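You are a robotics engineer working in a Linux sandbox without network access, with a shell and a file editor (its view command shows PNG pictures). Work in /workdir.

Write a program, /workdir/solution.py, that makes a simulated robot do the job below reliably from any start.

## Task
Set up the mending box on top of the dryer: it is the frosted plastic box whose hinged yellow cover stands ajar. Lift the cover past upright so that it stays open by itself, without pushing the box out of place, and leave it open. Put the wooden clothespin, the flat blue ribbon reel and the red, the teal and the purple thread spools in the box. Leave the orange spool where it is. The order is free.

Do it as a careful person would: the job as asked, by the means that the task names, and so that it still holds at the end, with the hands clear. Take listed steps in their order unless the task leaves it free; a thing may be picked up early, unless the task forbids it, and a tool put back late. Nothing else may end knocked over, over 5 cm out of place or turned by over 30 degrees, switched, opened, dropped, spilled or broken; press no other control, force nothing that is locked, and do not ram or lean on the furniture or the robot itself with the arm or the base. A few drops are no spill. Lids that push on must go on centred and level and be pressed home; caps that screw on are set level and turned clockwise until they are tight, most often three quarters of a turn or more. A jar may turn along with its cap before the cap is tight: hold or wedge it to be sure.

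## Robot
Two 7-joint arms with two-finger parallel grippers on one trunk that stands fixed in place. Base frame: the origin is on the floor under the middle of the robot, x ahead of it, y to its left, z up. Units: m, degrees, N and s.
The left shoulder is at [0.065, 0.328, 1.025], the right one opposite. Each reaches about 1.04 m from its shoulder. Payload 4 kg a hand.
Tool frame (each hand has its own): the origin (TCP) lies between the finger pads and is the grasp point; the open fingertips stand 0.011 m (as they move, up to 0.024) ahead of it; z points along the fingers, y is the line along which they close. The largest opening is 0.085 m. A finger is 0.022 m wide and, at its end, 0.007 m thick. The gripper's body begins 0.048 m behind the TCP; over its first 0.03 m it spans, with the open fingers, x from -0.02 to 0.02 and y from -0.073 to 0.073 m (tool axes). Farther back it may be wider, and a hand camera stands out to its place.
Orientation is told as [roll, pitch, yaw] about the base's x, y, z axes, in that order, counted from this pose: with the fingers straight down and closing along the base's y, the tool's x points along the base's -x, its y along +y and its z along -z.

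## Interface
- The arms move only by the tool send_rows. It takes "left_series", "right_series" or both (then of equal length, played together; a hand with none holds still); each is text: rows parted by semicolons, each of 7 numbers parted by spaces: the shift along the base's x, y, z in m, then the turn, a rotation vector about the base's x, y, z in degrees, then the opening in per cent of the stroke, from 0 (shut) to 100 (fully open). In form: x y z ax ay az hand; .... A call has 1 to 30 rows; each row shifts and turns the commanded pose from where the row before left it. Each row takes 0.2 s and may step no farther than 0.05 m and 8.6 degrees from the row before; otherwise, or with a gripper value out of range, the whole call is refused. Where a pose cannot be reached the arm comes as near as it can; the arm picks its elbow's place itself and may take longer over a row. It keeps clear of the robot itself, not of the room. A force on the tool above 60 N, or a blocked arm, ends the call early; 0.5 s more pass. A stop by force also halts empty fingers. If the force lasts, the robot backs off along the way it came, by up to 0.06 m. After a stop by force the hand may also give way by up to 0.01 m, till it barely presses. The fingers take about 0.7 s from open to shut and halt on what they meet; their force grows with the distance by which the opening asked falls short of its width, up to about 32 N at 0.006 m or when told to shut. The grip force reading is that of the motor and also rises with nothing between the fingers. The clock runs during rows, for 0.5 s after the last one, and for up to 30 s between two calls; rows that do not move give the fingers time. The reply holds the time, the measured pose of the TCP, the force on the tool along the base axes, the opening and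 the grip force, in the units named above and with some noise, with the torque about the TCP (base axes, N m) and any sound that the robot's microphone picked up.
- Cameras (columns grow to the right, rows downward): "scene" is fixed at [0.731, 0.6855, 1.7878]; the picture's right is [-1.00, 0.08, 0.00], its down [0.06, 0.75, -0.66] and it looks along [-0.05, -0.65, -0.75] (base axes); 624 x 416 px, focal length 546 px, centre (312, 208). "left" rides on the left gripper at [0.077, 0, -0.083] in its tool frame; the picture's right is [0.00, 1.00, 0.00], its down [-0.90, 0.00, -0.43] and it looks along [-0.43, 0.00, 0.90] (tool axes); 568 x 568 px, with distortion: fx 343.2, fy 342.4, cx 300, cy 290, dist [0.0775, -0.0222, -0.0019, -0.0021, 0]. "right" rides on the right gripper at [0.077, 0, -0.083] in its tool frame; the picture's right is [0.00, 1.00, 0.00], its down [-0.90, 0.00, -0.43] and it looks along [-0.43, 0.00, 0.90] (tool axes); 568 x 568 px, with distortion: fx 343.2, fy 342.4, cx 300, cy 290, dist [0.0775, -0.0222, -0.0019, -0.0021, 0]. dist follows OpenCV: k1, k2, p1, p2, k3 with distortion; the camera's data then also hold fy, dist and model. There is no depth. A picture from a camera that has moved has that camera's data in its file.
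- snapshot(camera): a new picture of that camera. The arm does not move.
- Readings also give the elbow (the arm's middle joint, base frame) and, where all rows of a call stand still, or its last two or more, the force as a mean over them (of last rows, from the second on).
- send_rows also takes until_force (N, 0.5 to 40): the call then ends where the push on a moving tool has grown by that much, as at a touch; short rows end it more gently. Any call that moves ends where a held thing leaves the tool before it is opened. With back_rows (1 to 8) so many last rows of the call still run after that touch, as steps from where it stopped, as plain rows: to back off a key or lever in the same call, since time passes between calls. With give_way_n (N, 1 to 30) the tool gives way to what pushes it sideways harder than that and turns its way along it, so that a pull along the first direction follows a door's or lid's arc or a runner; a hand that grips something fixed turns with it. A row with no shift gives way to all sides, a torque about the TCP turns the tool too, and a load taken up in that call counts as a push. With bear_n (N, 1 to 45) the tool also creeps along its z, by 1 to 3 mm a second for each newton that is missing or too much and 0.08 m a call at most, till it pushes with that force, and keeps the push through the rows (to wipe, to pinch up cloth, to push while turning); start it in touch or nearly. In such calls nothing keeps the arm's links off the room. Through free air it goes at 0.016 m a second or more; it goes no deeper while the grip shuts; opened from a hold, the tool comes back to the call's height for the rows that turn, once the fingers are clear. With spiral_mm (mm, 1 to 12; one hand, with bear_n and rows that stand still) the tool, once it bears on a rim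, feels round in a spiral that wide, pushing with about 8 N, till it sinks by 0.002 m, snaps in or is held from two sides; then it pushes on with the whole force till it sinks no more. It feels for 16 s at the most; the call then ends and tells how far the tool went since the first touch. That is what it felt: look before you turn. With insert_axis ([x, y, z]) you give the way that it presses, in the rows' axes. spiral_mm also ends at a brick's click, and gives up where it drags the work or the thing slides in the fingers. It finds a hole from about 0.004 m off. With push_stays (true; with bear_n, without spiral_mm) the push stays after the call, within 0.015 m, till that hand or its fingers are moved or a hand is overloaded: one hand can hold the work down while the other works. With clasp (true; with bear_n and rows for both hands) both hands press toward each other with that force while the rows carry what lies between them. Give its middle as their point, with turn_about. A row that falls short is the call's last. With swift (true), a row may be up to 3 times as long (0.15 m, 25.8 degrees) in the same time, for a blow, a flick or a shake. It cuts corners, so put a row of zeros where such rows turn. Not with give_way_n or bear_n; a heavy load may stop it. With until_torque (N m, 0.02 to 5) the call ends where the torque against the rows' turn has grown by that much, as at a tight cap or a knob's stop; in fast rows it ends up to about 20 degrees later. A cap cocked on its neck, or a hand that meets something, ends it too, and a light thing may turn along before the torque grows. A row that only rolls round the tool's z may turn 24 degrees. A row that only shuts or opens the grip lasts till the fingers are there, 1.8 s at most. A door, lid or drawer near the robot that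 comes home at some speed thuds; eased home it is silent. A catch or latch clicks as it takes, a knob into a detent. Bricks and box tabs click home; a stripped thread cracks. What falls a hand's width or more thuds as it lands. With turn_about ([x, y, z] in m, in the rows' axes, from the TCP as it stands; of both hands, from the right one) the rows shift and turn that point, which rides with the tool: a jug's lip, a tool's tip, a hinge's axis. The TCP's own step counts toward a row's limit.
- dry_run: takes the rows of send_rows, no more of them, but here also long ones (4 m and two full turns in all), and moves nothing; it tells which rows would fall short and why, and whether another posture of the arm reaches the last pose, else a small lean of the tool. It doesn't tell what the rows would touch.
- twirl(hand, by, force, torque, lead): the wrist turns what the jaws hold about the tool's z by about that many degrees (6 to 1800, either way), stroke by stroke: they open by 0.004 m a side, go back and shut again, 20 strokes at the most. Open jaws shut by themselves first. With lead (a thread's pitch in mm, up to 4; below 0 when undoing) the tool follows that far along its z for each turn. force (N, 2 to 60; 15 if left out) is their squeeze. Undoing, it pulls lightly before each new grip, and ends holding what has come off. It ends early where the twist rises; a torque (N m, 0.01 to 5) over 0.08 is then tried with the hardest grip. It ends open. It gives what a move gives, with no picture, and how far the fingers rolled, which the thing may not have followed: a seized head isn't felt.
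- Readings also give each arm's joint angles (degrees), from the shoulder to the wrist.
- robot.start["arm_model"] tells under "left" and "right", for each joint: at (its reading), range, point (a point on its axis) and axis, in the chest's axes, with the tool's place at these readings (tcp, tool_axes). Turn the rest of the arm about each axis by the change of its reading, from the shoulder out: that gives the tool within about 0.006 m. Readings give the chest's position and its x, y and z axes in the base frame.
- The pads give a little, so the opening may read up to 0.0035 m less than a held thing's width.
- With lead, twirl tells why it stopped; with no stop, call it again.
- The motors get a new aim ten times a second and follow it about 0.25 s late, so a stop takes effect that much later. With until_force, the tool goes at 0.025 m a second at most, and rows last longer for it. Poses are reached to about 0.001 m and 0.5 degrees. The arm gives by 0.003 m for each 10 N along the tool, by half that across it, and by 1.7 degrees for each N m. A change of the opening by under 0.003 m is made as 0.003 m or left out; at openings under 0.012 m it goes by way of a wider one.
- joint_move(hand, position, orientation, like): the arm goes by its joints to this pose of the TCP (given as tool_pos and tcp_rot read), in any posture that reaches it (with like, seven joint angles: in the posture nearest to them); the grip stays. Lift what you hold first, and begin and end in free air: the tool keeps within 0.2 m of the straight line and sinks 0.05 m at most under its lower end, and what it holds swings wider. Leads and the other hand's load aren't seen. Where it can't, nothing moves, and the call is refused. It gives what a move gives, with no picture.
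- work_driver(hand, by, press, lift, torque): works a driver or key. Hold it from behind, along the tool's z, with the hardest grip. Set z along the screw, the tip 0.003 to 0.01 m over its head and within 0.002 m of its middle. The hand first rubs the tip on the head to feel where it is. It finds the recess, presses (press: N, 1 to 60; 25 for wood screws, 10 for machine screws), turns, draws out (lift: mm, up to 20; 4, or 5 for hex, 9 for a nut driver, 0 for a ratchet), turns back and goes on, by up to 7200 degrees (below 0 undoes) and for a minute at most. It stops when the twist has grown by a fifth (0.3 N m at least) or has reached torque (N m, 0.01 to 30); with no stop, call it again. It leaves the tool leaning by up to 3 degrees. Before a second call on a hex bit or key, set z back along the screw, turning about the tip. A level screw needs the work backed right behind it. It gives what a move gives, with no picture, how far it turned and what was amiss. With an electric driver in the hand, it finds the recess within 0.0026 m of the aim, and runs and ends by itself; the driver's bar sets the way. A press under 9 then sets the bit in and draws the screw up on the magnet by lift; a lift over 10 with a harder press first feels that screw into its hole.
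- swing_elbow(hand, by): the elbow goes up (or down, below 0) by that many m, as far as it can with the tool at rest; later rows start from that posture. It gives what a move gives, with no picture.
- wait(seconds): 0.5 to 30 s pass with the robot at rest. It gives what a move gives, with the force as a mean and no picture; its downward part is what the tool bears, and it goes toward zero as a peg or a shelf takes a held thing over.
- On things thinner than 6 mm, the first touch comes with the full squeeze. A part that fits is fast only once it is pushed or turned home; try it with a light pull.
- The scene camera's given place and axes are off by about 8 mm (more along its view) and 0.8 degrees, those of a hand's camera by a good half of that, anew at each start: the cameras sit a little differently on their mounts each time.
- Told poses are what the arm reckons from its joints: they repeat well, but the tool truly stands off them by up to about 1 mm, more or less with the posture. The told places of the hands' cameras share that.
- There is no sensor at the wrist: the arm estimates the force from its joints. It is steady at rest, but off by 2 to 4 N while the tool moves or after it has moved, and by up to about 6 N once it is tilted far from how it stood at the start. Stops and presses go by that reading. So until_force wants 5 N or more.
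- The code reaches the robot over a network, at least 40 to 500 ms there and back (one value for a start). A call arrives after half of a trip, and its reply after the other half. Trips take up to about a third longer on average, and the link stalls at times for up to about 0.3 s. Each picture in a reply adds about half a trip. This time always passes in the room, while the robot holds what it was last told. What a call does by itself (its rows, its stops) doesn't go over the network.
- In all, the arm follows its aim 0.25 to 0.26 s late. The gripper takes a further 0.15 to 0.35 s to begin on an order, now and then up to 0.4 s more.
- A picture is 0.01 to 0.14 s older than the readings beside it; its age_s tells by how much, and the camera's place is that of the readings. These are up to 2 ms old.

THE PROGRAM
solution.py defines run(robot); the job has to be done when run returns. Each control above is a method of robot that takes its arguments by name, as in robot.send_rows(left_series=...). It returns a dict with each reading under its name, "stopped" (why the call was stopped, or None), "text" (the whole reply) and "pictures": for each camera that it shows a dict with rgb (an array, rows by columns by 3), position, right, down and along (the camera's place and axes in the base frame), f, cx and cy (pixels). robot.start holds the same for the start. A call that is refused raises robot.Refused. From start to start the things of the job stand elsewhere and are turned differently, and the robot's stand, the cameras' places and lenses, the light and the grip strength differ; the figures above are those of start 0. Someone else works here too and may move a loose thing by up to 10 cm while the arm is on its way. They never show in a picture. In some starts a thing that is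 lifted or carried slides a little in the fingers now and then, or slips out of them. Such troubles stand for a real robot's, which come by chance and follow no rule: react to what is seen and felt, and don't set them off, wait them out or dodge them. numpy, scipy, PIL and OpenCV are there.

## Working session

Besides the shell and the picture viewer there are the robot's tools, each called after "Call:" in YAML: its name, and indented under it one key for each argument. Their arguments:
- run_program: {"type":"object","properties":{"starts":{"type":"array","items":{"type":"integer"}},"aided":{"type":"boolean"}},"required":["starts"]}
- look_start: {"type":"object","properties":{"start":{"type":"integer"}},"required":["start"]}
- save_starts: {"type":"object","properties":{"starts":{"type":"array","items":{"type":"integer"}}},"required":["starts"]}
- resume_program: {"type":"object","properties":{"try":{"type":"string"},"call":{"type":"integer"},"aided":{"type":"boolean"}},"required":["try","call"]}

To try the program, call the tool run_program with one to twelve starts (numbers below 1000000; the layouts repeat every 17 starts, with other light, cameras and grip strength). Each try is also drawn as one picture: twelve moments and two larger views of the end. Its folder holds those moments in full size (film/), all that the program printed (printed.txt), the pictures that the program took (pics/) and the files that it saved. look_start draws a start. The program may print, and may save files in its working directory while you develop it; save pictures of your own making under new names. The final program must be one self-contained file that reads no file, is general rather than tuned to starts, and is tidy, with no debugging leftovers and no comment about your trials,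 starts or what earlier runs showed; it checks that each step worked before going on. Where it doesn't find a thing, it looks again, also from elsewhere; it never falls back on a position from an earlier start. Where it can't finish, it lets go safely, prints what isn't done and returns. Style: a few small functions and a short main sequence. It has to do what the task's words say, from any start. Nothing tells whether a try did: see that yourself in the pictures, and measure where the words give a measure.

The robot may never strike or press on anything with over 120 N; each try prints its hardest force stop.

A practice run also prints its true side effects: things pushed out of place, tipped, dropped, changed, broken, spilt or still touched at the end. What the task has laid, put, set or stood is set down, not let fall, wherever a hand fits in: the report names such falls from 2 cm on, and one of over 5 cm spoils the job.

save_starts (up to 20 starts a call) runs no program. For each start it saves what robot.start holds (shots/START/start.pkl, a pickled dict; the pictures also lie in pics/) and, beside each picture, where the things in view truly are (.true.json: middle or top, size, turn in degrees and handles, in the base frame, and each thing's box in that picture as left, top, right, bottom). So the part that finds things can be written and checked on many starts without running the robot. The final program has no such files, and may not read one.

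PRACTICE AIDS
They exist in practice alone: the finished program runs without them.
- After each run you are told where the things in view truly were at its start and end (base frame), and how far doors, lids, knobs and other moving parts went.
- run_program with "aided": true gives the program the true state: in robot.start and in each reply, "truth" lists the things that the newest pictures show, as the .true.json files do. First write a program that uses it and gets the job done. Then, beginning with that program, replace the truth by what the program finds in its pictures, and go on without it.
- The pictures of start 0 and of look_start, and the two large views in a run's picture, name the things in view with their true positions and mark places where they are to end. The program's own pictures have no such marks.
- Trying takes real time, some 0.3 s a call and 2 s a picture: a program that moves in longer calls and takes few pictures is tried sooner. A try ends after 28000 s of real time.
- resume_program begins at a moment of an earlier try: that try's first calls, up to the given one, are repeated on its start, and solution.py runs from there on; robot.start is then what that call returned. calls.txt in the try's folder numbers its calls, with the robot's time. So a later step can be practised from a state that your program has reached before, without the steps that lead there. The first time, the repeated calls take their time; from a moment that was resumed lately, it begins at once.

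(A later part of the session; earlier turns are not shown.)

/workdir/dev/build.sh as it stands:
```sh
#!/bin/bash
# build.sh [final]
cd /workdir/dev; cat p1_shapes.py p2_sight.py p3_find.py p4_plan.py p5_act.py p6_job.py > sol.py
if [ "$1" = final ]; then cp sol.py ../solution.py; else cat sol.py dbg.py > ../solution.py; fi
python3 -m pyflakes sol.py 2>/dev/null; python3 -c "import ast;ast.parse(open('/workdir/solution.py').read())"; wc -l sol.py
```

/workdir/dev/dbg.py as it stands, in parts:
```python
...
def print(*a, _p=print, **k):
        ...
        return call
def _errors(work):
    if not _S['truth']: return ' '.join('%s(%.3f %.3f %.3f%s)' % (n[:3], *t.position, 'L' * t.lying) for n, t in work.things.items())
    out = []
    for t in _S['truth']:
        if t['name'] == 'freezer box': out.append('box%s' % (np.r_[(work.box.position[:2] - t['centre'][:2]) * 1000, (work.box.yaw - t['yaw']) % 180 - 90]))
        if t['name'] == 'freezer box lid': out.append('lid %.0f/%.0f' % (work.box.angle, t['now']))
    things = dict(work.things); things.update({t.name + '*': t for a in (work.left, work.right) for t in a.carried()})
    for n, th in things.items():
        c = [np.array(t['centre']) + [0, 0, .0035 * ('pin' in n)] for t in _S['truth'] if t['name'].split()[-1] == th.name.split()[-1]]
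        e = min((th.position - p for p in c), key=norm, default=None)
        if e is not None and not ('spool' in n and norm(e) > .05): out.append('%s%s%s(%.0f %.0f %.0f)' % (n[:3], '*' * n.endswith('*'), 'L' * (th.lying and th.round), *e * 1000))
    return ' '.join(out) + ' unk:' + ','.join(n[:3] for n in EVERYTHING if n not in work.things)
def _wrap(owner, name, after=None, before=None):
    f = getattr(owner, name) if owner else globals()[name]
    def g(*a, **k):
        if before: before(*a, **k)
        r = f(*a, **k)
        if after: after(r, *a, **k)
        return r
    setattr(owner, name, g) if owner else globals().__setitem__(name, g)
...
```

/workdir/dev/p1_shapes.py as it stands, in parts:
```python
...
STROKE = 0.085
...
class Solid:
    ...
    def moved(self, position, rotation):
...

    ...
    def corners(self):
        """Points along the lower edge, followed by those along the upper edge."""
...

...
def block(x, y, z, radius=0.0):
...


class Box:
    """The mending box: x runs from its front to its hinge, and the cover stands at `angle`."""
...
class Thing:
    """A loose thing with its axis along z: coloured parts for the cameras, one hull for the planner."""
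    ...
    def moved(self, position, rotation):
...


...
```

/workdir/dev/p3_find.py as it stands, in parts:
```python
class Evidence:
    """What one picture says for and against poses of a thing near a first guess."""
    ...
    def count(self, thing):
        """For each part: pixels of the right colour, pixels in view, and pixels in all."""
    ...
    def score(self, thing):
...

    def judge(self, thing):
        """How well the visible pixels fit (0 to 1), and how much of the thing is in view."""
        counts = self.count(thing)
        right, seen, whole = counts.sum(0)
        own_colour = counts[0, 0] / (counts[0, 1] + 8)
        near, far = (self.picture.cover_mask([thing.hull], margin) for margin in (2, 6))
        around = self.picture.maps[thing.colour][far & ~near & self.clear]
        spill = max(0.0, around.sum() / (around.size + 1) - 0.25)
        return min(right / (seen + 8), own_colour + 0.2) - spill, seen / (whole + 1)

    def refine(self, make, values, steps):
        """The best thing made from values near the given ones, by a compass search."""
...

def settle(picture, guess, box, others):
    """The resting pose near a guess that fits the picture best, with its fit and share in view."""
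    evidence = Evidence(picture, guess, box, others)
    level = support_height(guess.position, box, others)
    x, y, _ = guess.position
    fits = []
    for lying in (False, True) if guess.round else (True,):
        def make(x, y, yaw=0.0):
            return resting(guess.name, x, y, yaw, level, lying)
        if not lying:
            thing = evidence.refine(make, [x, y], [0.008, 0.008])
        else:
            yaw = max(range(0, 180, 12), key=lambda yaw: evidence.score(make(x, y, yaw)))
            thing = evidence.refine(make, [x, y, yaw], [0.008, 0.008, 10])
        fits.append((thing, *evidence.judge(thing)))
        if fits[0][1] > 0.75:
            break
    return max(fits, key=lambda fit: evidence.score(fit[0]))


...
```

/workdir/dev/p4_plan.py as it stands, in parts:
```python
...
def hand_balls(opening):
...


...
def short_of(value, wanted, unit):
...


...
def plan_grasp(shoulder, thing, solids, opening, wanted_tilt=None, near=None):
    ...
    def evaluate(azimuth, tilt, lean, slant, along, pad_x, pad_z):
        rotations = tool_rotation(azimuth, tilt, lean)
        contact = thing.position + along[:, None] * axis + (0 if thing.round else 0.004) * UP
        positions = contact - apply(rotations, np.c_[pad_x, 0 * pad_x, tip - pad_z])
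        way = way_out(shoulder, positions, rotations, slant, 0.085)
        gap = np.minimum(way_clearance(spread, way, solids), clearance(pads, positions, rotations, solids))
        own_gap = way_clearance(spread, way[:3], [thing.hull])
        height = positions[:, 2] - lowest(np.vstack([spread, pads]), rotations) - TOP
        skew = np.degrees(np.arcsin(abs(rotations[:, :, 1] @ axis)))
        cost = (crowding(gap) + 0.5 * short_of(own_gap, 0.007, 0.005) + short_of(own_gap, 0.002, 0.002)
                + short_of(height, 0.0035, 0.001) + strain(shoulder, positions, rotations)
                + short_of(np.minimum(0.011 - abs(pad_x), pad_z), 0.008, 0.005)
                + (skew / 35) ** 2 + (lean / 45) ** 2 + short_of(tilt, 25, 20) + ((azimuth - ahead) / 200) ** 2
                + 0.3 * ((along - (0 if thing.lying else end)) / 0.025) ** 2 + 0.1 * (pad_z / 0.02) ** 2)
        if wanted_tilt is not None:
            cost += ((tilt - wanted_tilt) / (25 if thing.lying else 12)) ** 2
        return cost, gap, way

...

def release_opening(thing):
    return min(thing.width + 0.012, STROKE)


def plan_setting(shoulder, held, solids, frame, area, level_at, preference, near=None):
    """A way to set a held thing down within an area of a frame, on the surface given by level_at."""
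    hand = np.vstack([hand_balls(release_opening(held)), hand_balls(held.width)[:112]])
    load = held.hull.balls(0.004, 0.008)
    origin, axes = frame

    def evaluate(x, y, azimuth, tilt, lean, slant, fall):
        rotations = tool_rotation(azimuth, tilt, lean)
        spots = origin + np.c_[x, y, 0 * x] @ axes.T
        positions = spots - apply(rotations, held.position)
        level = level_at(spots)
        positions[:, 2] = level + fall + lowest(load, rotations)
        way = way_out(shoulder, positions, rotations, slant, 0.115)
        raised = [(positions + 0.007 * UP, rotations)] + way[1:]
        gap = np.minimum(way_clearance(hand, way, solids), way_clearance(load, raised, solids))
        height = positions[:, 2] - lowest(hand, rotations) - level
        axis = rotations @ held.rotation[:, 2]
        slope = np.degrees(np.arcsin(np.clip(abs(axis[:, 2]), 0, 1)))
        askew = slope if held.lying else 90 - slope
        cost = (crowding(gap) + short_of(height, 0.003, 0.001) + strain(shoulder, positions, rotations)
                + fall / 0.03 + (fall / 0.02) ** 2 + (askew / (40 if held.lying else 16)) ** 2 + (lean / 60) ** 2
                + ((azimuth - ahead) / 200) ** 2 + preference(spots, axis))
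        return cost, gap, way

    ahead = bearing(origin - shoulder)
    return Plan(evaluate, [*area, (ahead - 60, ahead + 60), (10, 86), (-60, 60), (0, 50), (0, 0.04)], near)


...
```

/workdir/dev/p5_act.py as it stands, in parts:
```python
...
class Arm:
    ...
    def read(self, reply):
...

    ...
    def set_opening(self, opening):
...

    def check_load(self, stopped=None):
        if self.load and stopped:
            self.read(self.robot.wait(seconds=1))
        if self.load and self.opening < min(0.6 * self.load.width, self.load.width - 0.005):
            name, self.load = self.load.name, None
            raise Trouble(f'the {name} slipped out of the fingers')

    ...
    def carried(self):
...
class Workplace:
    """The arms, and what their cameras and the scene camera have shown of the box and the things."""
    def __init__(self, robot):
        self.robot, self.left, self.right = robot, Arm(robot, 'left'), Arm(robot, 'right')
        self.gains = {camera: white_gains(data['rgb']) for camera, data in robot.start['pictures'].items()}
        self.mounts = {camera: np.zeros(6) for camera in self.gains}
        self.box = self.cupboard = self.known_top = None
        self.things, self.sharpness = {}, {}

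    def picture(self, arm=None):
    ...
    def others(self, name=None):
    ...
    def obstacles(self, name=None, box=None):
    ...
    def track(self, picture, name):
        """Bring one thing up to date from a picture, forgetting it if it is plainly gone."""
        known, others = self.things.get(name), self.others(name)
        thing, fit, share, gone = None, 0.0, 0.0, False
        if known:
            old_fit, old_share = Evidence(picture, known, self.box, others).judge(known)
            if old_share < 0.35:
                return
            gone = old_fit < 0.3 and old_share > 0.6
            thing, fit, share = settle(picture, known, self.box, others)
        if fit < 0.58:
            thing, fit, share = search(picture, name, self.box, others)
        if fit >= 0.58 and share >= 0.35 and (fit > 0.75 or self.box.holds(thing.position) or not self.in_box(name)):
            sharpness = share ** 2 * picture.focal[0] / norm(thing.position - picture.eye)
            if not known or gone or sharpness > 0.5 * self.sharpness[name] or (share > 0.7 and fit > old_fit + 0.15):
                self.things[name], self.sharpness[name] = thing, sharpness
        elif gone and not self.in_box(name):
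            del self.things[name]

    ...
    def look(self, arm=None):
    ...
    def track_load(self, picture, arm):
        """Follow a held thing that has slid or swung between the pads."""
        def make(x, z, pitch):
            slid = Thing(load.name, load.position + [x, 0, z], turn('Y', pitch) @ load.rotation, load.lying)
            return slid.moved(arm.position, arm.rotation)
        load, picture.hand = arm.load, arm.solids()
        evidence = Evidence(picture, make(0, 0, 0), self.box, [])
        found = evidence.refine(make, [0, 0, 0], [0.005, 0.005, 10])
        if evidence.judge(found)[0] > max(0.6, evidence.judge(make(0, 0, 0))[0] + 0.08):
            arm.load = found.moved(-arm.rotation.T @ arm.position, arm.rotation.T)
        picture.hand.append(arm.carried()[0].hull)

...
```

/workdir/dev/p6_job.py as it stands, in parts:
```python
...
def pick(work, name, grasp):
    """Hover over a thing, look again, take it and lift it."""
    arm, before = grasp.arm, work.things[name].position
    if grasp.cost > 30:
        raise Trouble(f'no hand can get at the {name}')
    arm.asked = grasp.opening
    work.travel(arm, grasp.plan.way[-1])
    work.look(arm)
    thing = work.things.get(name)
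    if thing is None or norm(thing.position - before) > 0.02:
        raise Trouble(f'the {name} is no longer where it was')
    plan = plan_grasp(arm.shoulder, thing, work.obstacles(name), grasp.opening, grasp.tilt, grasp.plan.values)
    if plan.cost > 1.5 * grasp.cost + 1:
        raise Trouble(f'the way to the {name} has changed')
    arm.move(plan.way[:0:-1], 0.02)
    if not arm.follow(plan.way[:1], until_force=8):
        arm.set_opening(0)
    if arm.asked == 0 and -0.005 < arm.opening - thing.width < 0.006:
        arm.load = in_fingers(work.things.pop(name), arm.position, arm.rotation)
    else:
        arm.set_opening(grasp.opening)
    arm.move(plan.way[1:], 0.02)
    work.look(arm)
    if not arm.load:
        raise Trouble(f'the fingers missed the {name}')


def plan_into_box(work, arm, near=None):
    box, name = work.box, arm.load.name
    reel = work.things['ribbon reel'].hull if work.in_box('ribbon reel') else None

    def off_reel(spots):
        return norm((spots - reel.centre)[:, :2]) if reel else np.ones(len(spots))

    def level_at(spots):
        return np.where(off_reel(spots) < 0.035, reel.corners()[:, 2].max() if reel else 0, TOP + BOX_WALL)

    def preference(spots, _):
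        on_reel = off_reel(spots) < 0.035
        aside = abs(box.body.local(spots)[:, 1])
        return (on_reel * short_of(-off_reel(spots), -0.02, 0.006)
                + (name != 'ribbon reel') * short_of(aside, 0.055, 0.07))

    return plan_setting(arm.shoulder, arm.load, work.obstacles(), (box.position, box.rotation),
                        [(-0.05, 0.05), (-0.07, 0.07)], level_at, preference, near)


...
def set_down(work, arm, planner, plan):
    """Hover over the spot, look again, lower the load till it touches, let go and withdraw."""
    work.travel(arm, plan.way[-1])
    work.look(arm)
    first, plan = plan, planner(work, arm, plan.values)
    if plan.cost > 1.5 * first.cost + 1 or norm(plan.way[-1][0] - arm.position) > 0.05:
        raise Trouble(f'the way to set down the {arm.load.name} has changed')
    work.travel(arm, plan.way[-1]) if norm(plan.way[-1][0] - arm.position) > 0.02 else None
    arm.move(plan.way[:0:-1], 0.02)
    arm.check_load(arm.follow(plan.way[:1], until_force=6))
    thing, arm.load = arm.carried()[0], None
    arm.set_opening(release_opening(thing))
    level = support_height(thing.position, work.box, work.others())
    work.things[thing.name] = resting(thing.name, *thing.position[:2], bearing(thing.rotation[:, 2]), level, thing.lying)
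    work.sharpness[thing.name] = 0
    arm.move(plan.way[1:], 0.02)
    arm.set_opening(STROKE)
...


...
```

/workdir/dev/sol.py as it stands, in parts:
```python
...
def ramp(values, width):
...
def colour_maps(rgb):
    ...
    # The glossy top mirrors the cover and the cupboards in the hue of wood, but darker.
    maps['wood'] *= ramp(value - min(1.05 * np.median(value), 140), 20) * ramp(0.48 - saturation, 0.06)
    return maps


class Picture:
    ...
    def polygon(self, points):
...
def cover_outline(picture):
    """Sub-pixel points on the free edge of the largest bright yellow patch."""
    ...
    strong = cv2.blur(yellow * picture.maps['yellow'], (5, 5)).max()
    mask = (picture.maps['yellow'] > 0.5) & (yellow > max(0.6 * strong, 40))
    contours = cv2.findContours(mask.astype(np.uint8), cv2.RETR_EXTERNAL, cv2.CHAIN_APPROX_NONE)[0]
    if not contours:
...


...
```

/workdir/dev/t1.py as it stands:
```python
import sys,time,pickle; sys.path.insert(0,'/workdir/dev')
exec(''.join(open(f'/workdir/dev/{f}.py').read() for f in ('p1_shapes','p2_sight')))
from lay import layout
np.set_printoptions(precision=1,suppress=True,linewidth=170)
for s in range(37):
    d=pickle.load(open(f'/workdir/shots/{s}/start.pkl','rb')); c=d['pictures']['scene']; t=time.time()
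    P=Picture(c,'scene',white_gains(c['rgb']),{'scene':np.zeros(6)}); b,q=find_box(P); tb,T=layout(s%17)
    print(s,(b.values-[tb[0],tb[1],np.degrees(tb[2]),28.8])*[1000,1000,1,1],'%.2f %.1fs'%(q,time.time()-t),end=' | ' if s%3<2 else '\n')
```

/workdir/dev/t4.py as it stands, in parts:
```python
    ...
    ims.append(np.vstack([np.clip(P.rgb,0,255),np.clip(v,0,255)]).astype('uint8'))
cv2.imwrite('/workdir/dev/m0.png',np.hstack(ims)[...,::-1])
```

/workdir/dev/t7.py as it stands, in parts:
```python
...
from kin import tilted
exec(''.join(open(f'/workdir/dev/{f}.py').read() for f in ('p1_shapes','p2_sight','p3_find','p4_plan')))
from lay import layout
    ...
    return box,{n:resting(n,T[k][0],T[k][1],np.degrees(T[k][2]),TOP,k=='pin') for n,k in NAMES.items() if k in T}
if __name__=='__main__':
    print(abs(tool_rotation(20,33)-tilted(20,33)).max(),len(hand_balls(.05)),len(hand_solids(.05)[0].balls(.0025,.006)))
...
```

```bash
cd /workdir; cut -c1-210 runs/007_start0/log.txt | head -64; tail -1 runs/007_start0/log.txt
```

```text
 22  64.7 survey lid 29/29 box[-0.6  0.4 -0.1] ora(1 -0 0) red(-2 -2 0) tea(-1 1 0) pur(2 2 0) rib(-1 1 0) clo(1 -0 0) unk: {'scene': array([ 2.9,  2. , -3.5, -1. ,  9. ,  1. ]), 'right': array([  2.1,   4.4,  
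 25  69.9 look l lid 33/29 box[-15.8  -2.6  -0.2] ora(2 0 0) red(-2 -2 0) tea(-1 1 0) pur(2 2 0) rib(-1 1 0) clo(1 -0 0) unk:
 25  69.9 PRINT Trouble: the box is no longer where it was
 27  73.0 look l lid 33/29 box[-15.8  -2.6  -0.2] ora(2 0 0) red(-2 -2 0) tea(-1 1 0) pur(1 2 0) rib(-1 1 0) clo(1 -0 0) unk:
 33  93.3 cover lid 112/112 box[1.1 0.4 0. ] ora(2 0 0) red(-2 -2 0) tea(-1 1 0) pur(1 2 0) rib(-1 1 0) clo(1 -0 0) unk:
 33  93.3 PICK ribbon reel left open 0.085 want 32 cost 0.02 ('gap 21.5', array([-27.2,  31.7,   0.5,  19.7,   7.9,  -2.3,   7.9]))
 35  98.2 look l lid 112/112 box[1.1 0.4 0. ] ora(2 0 0) red(-2 -2 0) tea(-1 1 0) pur(1 2 0) rib(-1 1 0) clo(3 -6 0) unk:
 37 102.9   at l [-0.2 -0.3 -0.1] 0.2deg F [0.5 0.7 0.4] q [ 28  38  13  68 -16  44  16]
 38 105.2   shut 62.5
 41 109.3 look l lid 112/112 box[1.1 0.4 0. ] ora(2 0 0) red(-2 -2 0) tea(-1 1 0) pur(1 2 0) rib(-1 1 0) clo(4 -6 0) unk:
 41 109.3 PRINT Trouble: the fingers missed the ribbon reel
 41 109.3 PICK ribbon reel left open 0.085 want 32 cost 0.02 ('gap 20.6', array([-24.6,  31.3,   0.3,  12.3,   7.6,  -2.4,   8.1]))
 43 112.5 look l lid 112/112 box[1.1 0.4 0. ] ora(2 0 0) red(-2 -2 0) tea(-1 1 0) pur(1 2 0) rib(-1 1 0) clo(6 -9 0) unk:
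 45 117.3   at l [-0.6  0.1 -1. ] 0.3deg F [ 1.2 -0.8  1.7] q [ 29  38  15  69 -17  43  14]
 46 119.5   shut 60.8
 49 123.7 look l lid 112/112 box[1.1 0.4 0. ] ora(2 0 0) red(-2 -2 0) tea(-1 1 0) pur(1 2 0) rib(-1 1 0) clo(6 -10 0) unk:
 49 123.7 PRINT Trouble: the fingers missed the ribbon reel
 49 123.7 PICK ribbon reel left open 0.085 want 32 cost 0.02 ('gap 20.6', array([-27.4,  32.1,   0.2,  18.7,   7.6,  -0.6,   8. ]))
 51 126.7 look l lid 112/112 box[1.1 0.4 0. ] ora(2 0 0) red(-2 -2 0) tea(-1 1 0) pur(1 2 0) rib(-1 1 0) clo(1 -3 0) unk:
 53 131.3   at l [-0.   0.1 -0.7] 0.1deg F [ 0.5 -0.6  2.1] q [ 29  38  14  69 -16  43  14]
 54 133.6   shut 60.8
 57 137.7 look l lid 112/112 box[1.1 0.4 0. ] ora(2 0 0) red(-2 -2 0) tea(-1 1 0) pur(1 2 0) rib(-0 1 0) clo(1 -4 0) unk:
 57 137.7 PRINT Trouble: the fingers missed the ribbon reel
 57 137.7 PICK ribbon reel left open 0.085 want 32 cost 0.02 ('gap 20.7', array([-25.8,  31.8,  -0. ,  23.7,   7.3,  -1.8,   8.4]))
 59 140.8 look l lid 112/112 box[1.1 0.4 0. ] ora(2 0 0) red(-2 -2 0) tea(-1 2 0) pur(1 2 0) rib(-1 1 0) clo(1 -3 0) unk:
 61 145.5   at l [-0.4  0.1 -1.9] 0.3deg F [1.1 0.  2.7] q [ 30  38  15  69 -16  43  13]
 62 147.8   shut 60.8
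 65 151.9 look l lid 112/112 box[1.1 0.4 0. ] ora(2 0 0) red(-2 -2 0) tea(-1 1 0) pur(1 2 0) rib(-1 1 0) clo(1 -4 0) unk:
 65 151.9 PRINT Trouble: the fingers missed the ribbon reel
 65 151.9 PICK ribbon reel left open 0.085 want 32 cost 0.02 ('gap 20.4', array([-24.4,  31.7,   0.4,  22.1,   6.4,  -2.2,   8. ]))
 67 155.2 look l lid 112/112 box[1.1 0.4 0. ] ora(2 0 0) red(-2 -2 0) tea(-1 1 0) pur(1 2 0) rib(-1 1 0) clo(1 -4 0) unk:
 69 159.9   at l [-0.4 -0.3 -1.1] 0.3deg F [2.1 0.2 1.7] q [ 30  38  16  69 -17  43  13]
 70 162.2   shut 60.5
 73 166.3 look l lid 112/112 box[1.1 0.4 0. ] ora(2 0 0) red(-2 -2 0) tea(-1 1 0) pur(1 2 0) rib(-0 0 0) clo(1 -4 0) unk:
 73 166.3 PRINT Trouble: the fingers missed the ribbon reel
 73 166.3 PICK clothespin right open 0.031 want None cost 0.21 ('gap 30.0', array([45.7, 67.8,  0. , 12.1,  1.1, -5. ,  6.1]))
 77 182.2 look r lid 112/112 box[ 1.   3.9 -0.2] red(2 0 0) tea(-1 1 0) pur(1 2 0) rib(-0 0 0) clo(4 6 0) unk:
 79 187.8   at r [-0.1  0.2  0.4] 0.2deg F [1.7 1.4 1.1] q [  -2   44    6   86 -100   50  125]
 80 189.6   shut 8.8
 83 191.9 look r lid 112/112 box[ 1.1  3.9 -0.2] red(2 1 0) tea(-1 1 0) pur(1 2 0) rib(-0 0 0) clo*(20 20 6) unk:clo
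 83 191.9 SET clothespin plan_onto_top cost 1.19 gap 29.5 [-102.9 -160.3    4.3   71.4  -32.8   13.5    0.1]
 86 198.5 look r lid 109/112 box[ 6.6  2.6 -0. ] red(4 -1 0) tea(-1 1 0) pur(1 2 0) rib(-0 0 0) clo*(28 8 6) unk:clo
 88 204.6   at r [ 0.  -0.7 -0. ] 0.1deg F [0.4 3.6 4. ] q [  84   68   79  103 -154    9  122]
 92 210.9 look r lid 109/112 box[ 6.6  2.6 -0. ] red(4 -0 0) tea(-1 1 0) pur(1 2 0) rib(-0 0 0) clo(1 1 0) unk:
 92 210.9 PICK clothespin left open 0.031 want 33 cost 0.23 ('gap 30.0', array([-2.6, 32.2,  0.1, 41.2, -0.6, -5.2,  5.8]))
 95 223.9 look l lid 109/112 box[ 6.6  2.6 -0. ] red(4 -0 0) tea(-1 1 0) pur(1 2 0) rib(-0 -1 0) clo(1 1 0) unk:
 97 229.1   at l [-1.  -0.   0.9] 0.3deg F [0.7 0.3 1.1] q [ 43  48  11  48  13  59 -42]
 98 230.7   shut 8.8
100 233.2 look l lid 109/112 box[ 6.6  2.6 -0. ] red(4 -0 0) tea(-1 1 0) pur(1 2 0) rib(0 -1 0) clo*(1 0 -1) unk:clo
100 233.2 SET clothespin plan_into_box cost 0.40 gap 5.5 [  4.1 -28.6  -5.6  26.5 -10.6   8.1   1.7]
103 239.7 look l lid 112/112 box[1.4 0.9 0. ] ora(2 0 0) red(4 -0 0) tea(-1 1 0) pur(1 2 0) rib(0 -1 0) clo*(1 1 -0) unk:clo
105 246.2   at l [ 0.  -0.3  1.3] 0.2deg F [ 0.  -0.2  3.6] q [ 14  67  -1   4  -4  82 -13]
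109 252.9 look l lid 112/112 box[1.4 0.9 0. ] ora(2 0 0) red(4 -0 0) tea(-1 1 0) pur(1 2 0) rib(0 -1 0) clo(0 1 -1) unk:
109 252.9 PICK red spool right open 0.052 want None cost 0.02 ('gap 30.0', array([ 5.5, 45.8, -0.3,  6.6, 19.6, -0.4,  8.1]))
112 267.8 look r lid 112/112 box[1.4 0.9 0. ] tea(-1 1 0) pur(1 2 0) rib(0 -1 0) clo(0 1 -1) unk:red
112 267.8 PRINT Trouble: the red spool is no longer where it was
113 267.8 look s lid 112/112 box[1.4 0.9 0. ] tea(-1 1 0) pur(-0 2 0) rib(0 -1 0) clo(0 1 -1) red(2 3 0) unk:
113 267.8 PICK red spool left open 0.052 want None cost 0.02 ('gap 30.0', array([-32. ,  78. ,   0.8,  14. ,  20. ,   0.2,   8. ]))
116 285.3 look l lid 112/112 box[1.4 0.9 0. ] tea(-1 1 0) pur(-0 2 0) rib(0 -1 0) clo(0 1 -1) red(-1 1 0) unk:
118 290.2   at l [-0.2 -0.5 -0.3] 0.2deg F [-0.1 -1.8  1.1] q [ 32  66   5  46  33 -12 -36]
119 292.3   shut 29.5
121 294.8 look l lid 112/112 box[1.4 0.9 0. ] tea(-1 1 0) pur(-0 2 0) rib(0 -1 0) clo(0 1 -1) red*(-2 1 1) unk:red
121 294.8 SET red spool plan_onto_top cost 0.00 gap 27.6 [-117.8 -171.2   -9.8   78.3   -0.1   36.6    0.1]
123 302.9 look l lid 112/112 box[1.4 0.9 0. ] tea(-1 1 0) pur(-0 2 0) rib(0 -1 0) clo(0 1 -1) red*(-1 1 0) unk:red
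260 559.9 real 947 cpu 68
```

```bash
cd /workdir; cat > dev/replay.py <<'E'
"""replay.py RUN n1 n2 ... : overlay of beliefs (before the look) + colour maps"""
import sys,pickle,glob,time
exec(''.join(open(f'/workdir/dev/{f}.py').read() for f in ('p1_shapes','p2_sight','p3_find','p4_plan','p5_act','p6_job')))
np.set_printoptions(precision=1,suppress=True,linewidth=190)
class Fake:
    Refused=KeyError
    def __init__(s,run):
        s.dir=glob.glob(f'/workdir/runs/{run}*')[0]; s.L={l['n']:l for l in pickle.load(open(s.dir+'/looks.pkl','rb'))}
        s.files=sorted(f for f in glob.glob(s.dir+'/pics/*.png') if '/000_' not in f); s.files=dict(zip(sorted(s.L),s.files))
        s.start=pickle.load(open('/workdir/shots/0/start.pkl','rb'))
    def data(s,n): return dict(s.L[n]['data'],rgb=cv2.imread(s.files[n])[...,::-1].copy())
    def snapshot(s,camera):
        c=[k for k in s.L if s.L[k]['camera']==camera]; n=s.n if s.n in c else min(c,key=lambda k:abs(k-s.n-.5))
        return {'pictures':{camera:s.data(n)}}
    def work(s,n):
        s.n=n; l=s.L[n]; w=Workplace(s); w.gains=l['gains']; w.mounts=dict(l['mounts']); w.box=Box(*l['box']) if l['box'] is not None else None
        w.things={k:Thing(k,*v) for k,v in l['things'].items()}; w.sharpness={k:0 for k in w.things}
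        if w.box: w.cupboard=block((0.18,1),(-1,1),(0.37,1)).moved(w.box.position,w.box.rotation)
        for a in (w.left,w.right):
            a.position,a.rotation,a.opening,ld=l['arms'][a.side]; a.load=ld and Thing(*ld); a.asked=a.opening
        arm={'left':w.left,'right':w.right,'scene':None}[l['camera']]
        return w,arm,w.picture(arm)
def draw(w,arm,P,maps=True):
    im=np.clip(P.rgb,0,255).astype('uint8').copy(); M=P.maps
    v=np.clip(M['wood'][...,None]*[255,255,255]+M['red'][...,None]*[255,0,0]+M['orange'][...,None]*[255,128,0]+M['teal'][...,None]*[0,200,200]+M['purple'][...,None]*[200,0,255]+M['blue'][...,None]*[0,0,255]+M['yellow'][...,None]*[100,100,0],0,255).astype('uint8')
    for I in (im,v):
        for h in w.box.solids+[t.hull for t in w.others()+w.left.carried()+w.right.carried()]:
            if ((h.corners()-P.eye)@P.axes[:,2]).min()>.01: cv2.polylines(I,[P.polygon(h.corners()).astype('int32')],True,(0,255,0),1)
    for u in cover_outline(P): cv2.circle(im,tuple(u.astype(int)),1,(255,0,0),-1)
    out=[cv2.resize(I,(480,480*I.shape[0]//I.shape[1]),interpolation=cv2.INTER_AREA) for I in ((im,v) if maps else (im,))]
    return np.vstack([np.pad(o,((0,480-len(o)),(0,0),(0,0))) for o in out])
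if __name__=='__main__':
    F=Fake(sys.argv[1]); ims=[]; maps='-' not in sys.argv
    for n in [int(a) for a in sys.argv[2:] if a!='-']:
        n=max(k for k in F.L if k<=n and (F.L[k]['camera']!='scene' or k==n)); im=draw(*F.work(n),maps); cv2.putText(im,str(n),(15,35),0,.8,(255,255,255),2); ims.append(im)
    while len(ims)>4 and len(ims)%4: ims.append(ims[0]*0)
    cv2.imwrite('/workdir/dev/m0.png',np.vstack([np.hstack(ims[i:i+4]) for i in range(0,len(ims),4)])[...,::-1])
E
python3 dev/replay.py 007 24 82 85 111; grep -n "teal spool is no" -B2 runs/007_start0/log.txt | head -3 | cut -c1-200
```

```text
82-141 332.8 PICK teal spool left open 0.052 want 32 cost 0.02 ('gap 30.0', array([-10.4,  31.8,  -0.6,  40.1,  20. ,  -1.7,   8.1]))
83-143 337.1 look l lid 112/112 box[1.4 0.9 0. ] ora(2 2 0) pur(-1 2 0) rib(-1 1 0) clo(0 1 -1) red(0 -1 0) unk:tea
84:143 337.1 PRINT Trouble: the teal spool is no longer where it was
```

View /workdir/dev/m0.png

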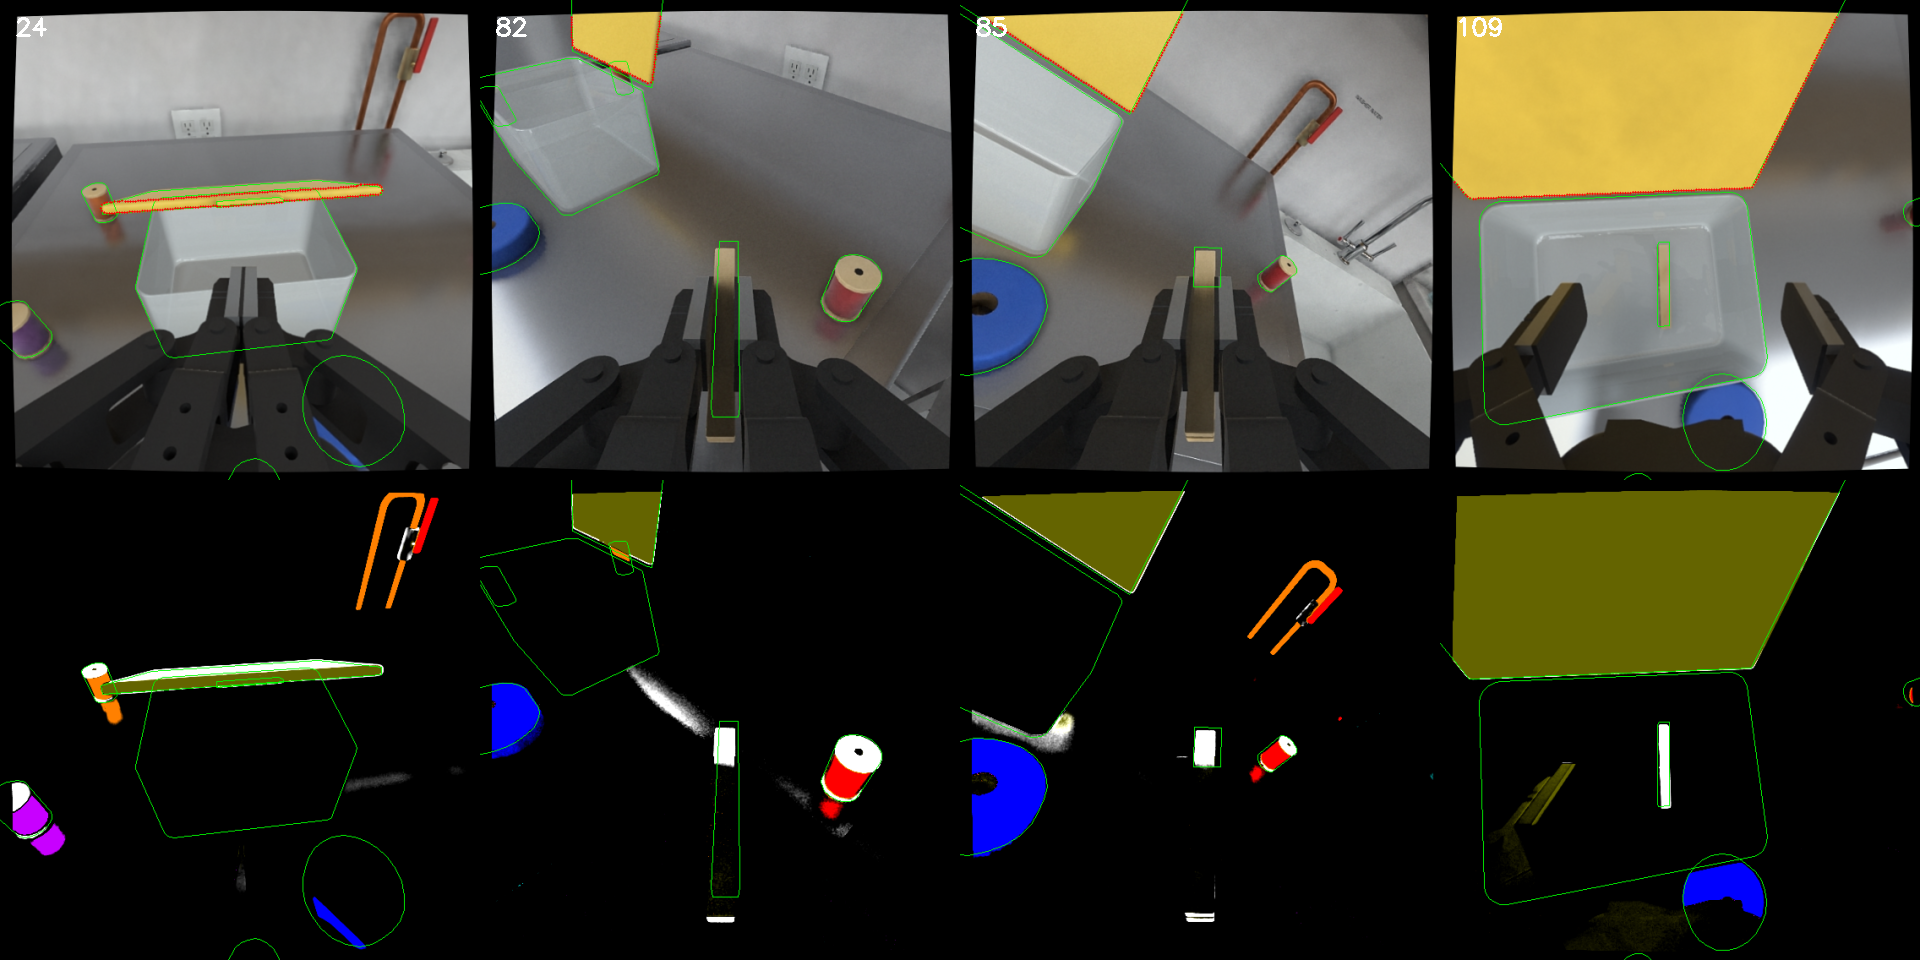

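```bash
cd /workdir; python3 dev/replay.py 007 112 143 35 121
```

```text
(no output)
```

View /workdir/dev/m0.png

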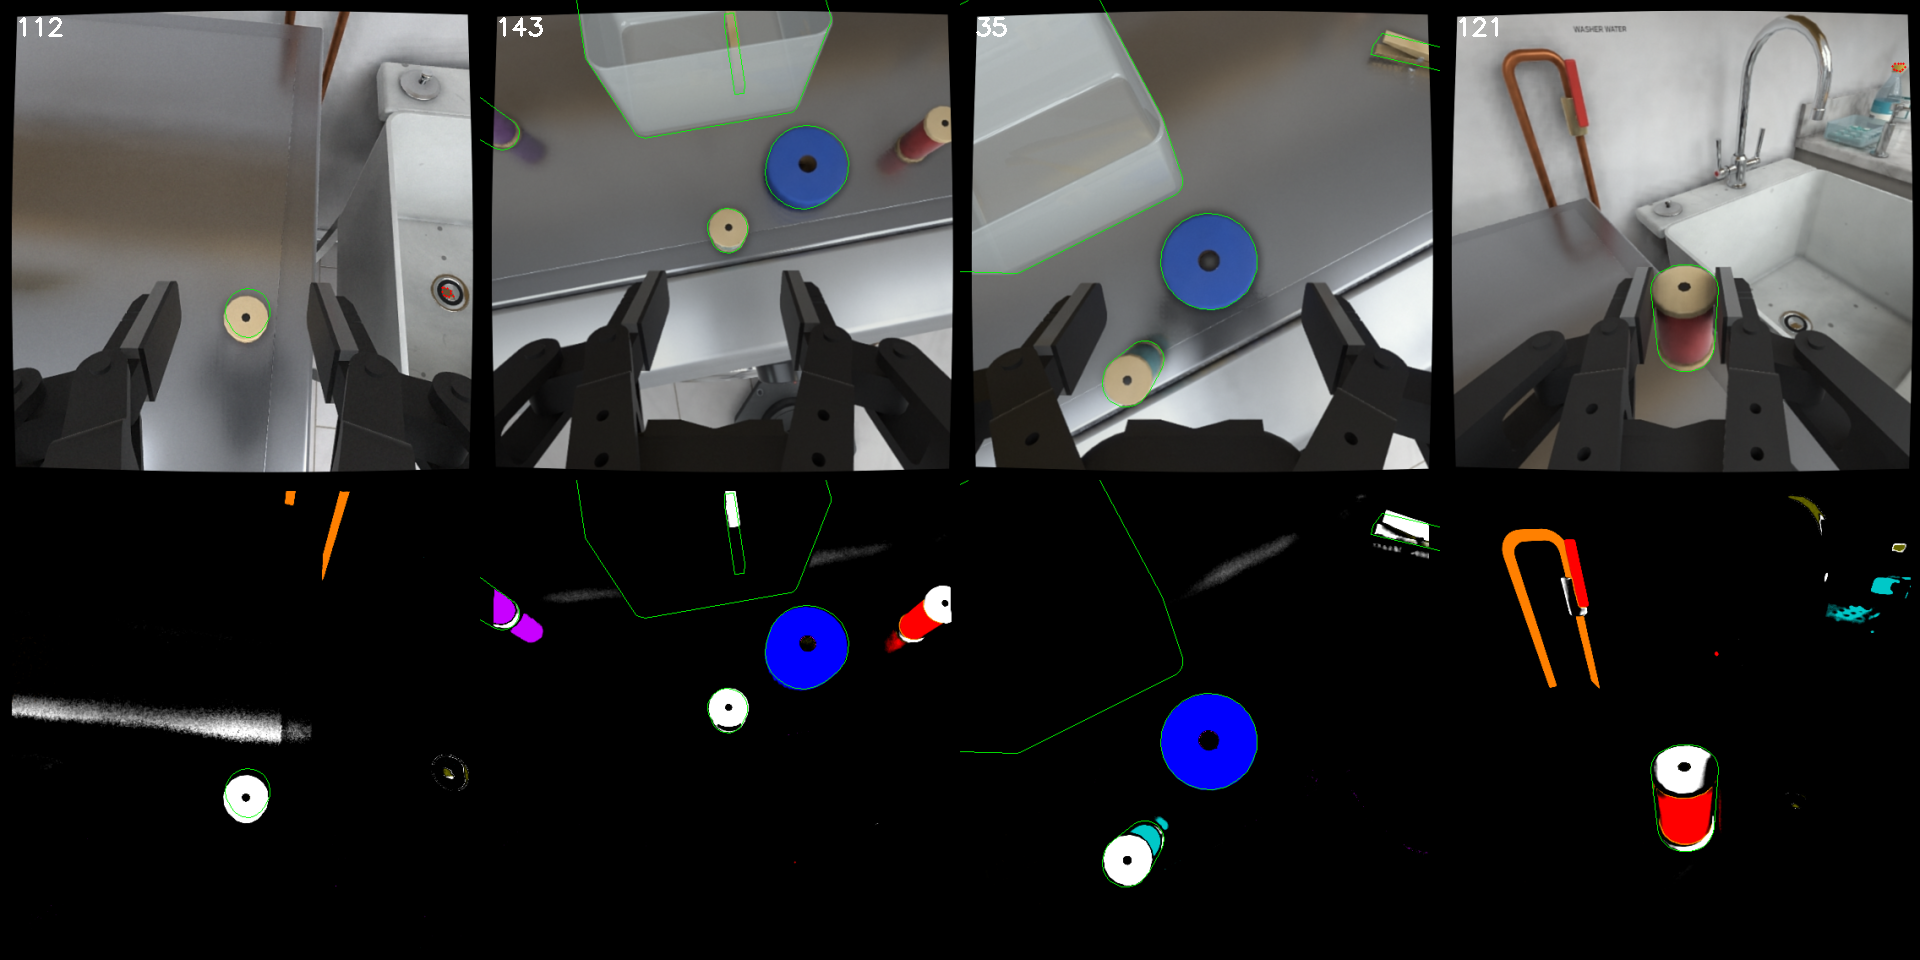

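```bash
cd /workdir; cat > dev/ed.py <<'E'
def ed(f,*pairs):
    p=f'/workdir/dev/{f}.py'; s=open(p).read()
    for a,b in zip(pairs[::2],pairs[1::2]):
        assert s.count(a)==1,(f,s.count(a),a)
        s=s.replace(a,b)
    open(p,'w').write(s)
E
cd dev; python3 - <<'E'
from ed import ed
ed('p2_sight',"""    mask = (picture.maps['yellow'] > 0.5) & (yellow > max(0.6 * strong, 40))
""","""    mask = (picture.maps['yellow'] + picture.maps['wood'] > 0.5) & (yellow > max(0.5 * strong, 40))
""")
ed('p3_find','''    def judge(self, thing):
        """How well the visible pixels fit (0 to 1), and how much of the thing is in view."""
''','''    def judge(self, thing, expected):
        """How well the visible pixels fit (0 to 1), and how much of the thing is in view.

        A thing has to show its own colour, unless it is expected there and that colour is out of sight.
        """
''',"""        own_colour = counts[0, 0] / (counts[0, 1] + 8)
""","""        credit = 0.25 * seen * expected
        own_colour = (counts[0, 0] + credit) / (counts[0, 1] + credit + 8)
""","def settle(picture, guess, box, others):","def settle(picture, guess, box, others, expected=False):",
"*evidence.judge(thing)))","*evidence.judge(thing, expected)))")
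ed('p5_act',".judge(known)",".judge(known, True)","settle(picture, known, self.box, others)","settle(picture, known, self.box, others, True)",
"""        def make(x, z, pitch):
            slid = Thing(load.name, load.position + [x, 0, z], turn""","""        def make(x, y, z, pitch):
            slid = Thing(load.name, load.position + [x, y, z], turn""",
"""        evidence = Evidence(picture, make(0, 0, 0), self.box, [])
        found = evidence.refine(make, [0, 0, 0], [0.005, 0.005, 10])
        if evidence.judge(found)[0] > max(0.6, evidence.judge(make(0, 0, 0))[0] + 0.08):
            arm.load = found.moved(-arm.rotation.T @ arm.position, arm.rotation.T)
""","""        evidence = Evidence(picture, make(0, 0, 0, 0), self.box, [])
        evidence.clear &= ~picture.shaded
        unmoved = evidence.refine(lambda y: make(0, y, 0, 0), [0], [0.001])
        found = evidence.refine(make, [0, 0, 0, 0], [0.004, 0.001, 0.004, 8])
        if evidence.judge(found, True)[0] > 0.6 and 0.85 * evidence.score(found) > evidence.score(unmoved):
            arm.load = found.moved(-arm.rotation.T @ arm.position, arm.rotation.T)
            arm.load = arm.load.moved(arm.load.position * [0, -1, 0], np.eye(3))
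""","""self.opening < min(0.6 * self.load.width, self.load.width - 0.005):""","""self.opening < 0.6 * self.load.width:""")
ed('p2_sight',"""    maps['wood'] *= ramp(value - min(1.05 * np.median(value), 140), 20) * ramp(0.48 - saturation, 0.06)
    return maps
""","""    bright = ramp(value - min(1.05 * np.median(value), 140), 20)
    maps['shaded wood'] = np.maximum(maps['wood'] * (1 - bright), value < 45)
    maps['wood'] *= bright * ramp(0.48 - saturation, 0.06)
    return maps
""")
ed('p5_act',"~picture.shaded","picture.maps['shaded wood'] < 0.3")
ed('p4_plan',"""def release_opening(thing):
    return min(thing.width + 0.012, STROKE)


def plan_setting(shoulder, held, solids,""","""def release_opening(opening):
    return round(min(opening + 0.011, STROKE), 3)


def plan_setting(shoulder, held, opening, solids,""",
"hand_balls(release_opening(held)), hand_balls(held.width)[:112]])","hand_balls(release_opening(opening)), hand_balls(round(opening, 3))[:112]])",
"+ short_of(tilt, 25, 20) + ((azimuth","+ short_of(tilt, 25, 20) + (tilt / 200) ** 2 + ((azimuth")
ed('p6_job',"-0.005 < arm.opening - thing.width < 0.006","0.7 * thing.width < arm.opening < thing.width + 0.009",
"arm.set_opening(release_opening(thing))","arm.set_opening(release_opening(arm.opening))",
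"""    else:
        arm.set_opening(grasp.opening)
""","""    else:
        arm.set_opening(grasp.opening)
        del work.things[name]
""")
s=open('p6_job.py').read().replace("arm.load, work.obstacles(), (box","arm.load, arm.opening, work.obstacles(), (box"); open('p6_job.py','w').write(s)
E
cat > rl.py <<'E'
"""rl.py RUN [n...]: redo looks offline and print errors"""
exec(open('/workdir/dev/replay.py').read().split("if __name__")[0])
src=open('/workdir/dev/dbg.py').read(); _S={}; exec(src[src.index('def _errors'):src.index('def _wrap')])
F=Fake(sys.argv[1])
for n in map(int,sys.argv[2:]):
    n=max(k for k in F.L if k<=n and (F.L[k]['camera']!='scene' or k==n)); w,arm,P=F.work(n); _S['truth']=F.L[n]['truth']; t=time.time(); w.look(arm); print(n,_errors(w),'%.1fs'%(time.time()-t))
E
python3 rl.py 007 24 82 112 143 121 100 103; python3 t1.py | cut -c1-150 | head -4; ./build.sh
```

```text
24 lid 29/29 box[-0.6  0.4 -0.1] ora(3 1 0) red(-2 -2 0) tea(-1 1 0) pur(1 2 0) rib(-1 1 0) clo(1 -0 0) unk: 0.1s
82 lid 112/112 box[ 1.   3.8 -0.2] red(2 1 0) tea(-1 1 0) pur(1 2 0) rib(1 -1 0) clo*(5 5 0) unk:clo 0.2s
112 lid 112/112 box[1.4 0.9 0. ] red(-1 1 0) tea(-1 1 0) pur(1 2 0) rib(0 -1 0) clo(0 1 -1) unk: 0.1s
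143 lid 112/112 box[1.4 0.9 0. ] ora(2 2 0) tea(-0 1 0) pur(-1 2 0) rib(-1 1 0) clo(0 1 -1) red(0 -1 0) unk: 0.1s
121 lid 112/112 box[1.4 0.9 0. ] tea(-1 1 0) pur(-0 2 0) rib(0 -1 0) clo(0 1 -1) red*(-2 1 1) unk:red 0.1s
100 lid 109/112 box[ 6.6  2.6 -0. ] red(4 -0 0) tea(-1 1 0) pur(1 2 0) rib(0 -1 0) clo*(1 0 -1) unk:clo 0.1s
103 lid 109/112 box[ 6.6  2.6 -0. ] ora(2 2 0) red(4 -0 0) tea(-2 1 0) pur(-0 2 0) rib(1 5 0) clo*(1 1 -0) unk:clo 0.1s
0 [10.1 -4.3  0.4 -0.5] 1.00 0.2s | 1 [  9.1 -10.2   0.1  -0.8] 0.95 0.2s | 2 [-6.3  4.5 -0.6  0.4] 0.99 0.2s
3 [-4.  -6.   0.4 -0.6] 1.00 0.2s | 4 [-33.   22.8   0.5   1.6] 0.99 0.2s | 5 [1.2 1.4 0.3 0.1] 1.00 0.2s
6 [-16.1 -11.7  -0.3  -0.7] 1.00 0.2s | 7 [-15.6   1.7   0.7  -0.1] 1.00 0.2s | 8 [-13.8  17.5  -0.4   0.7] 1.00 0.2s
9 [-15.    2.6  -0.7   1.8] 0.80 0.3s | 10 [ 5.6  5.  -0.4  0.1] 1.00 0.2s | 11 [  4.9 -16.    0.   -0.3] 1.00 0.2s
1144 sol.py
```

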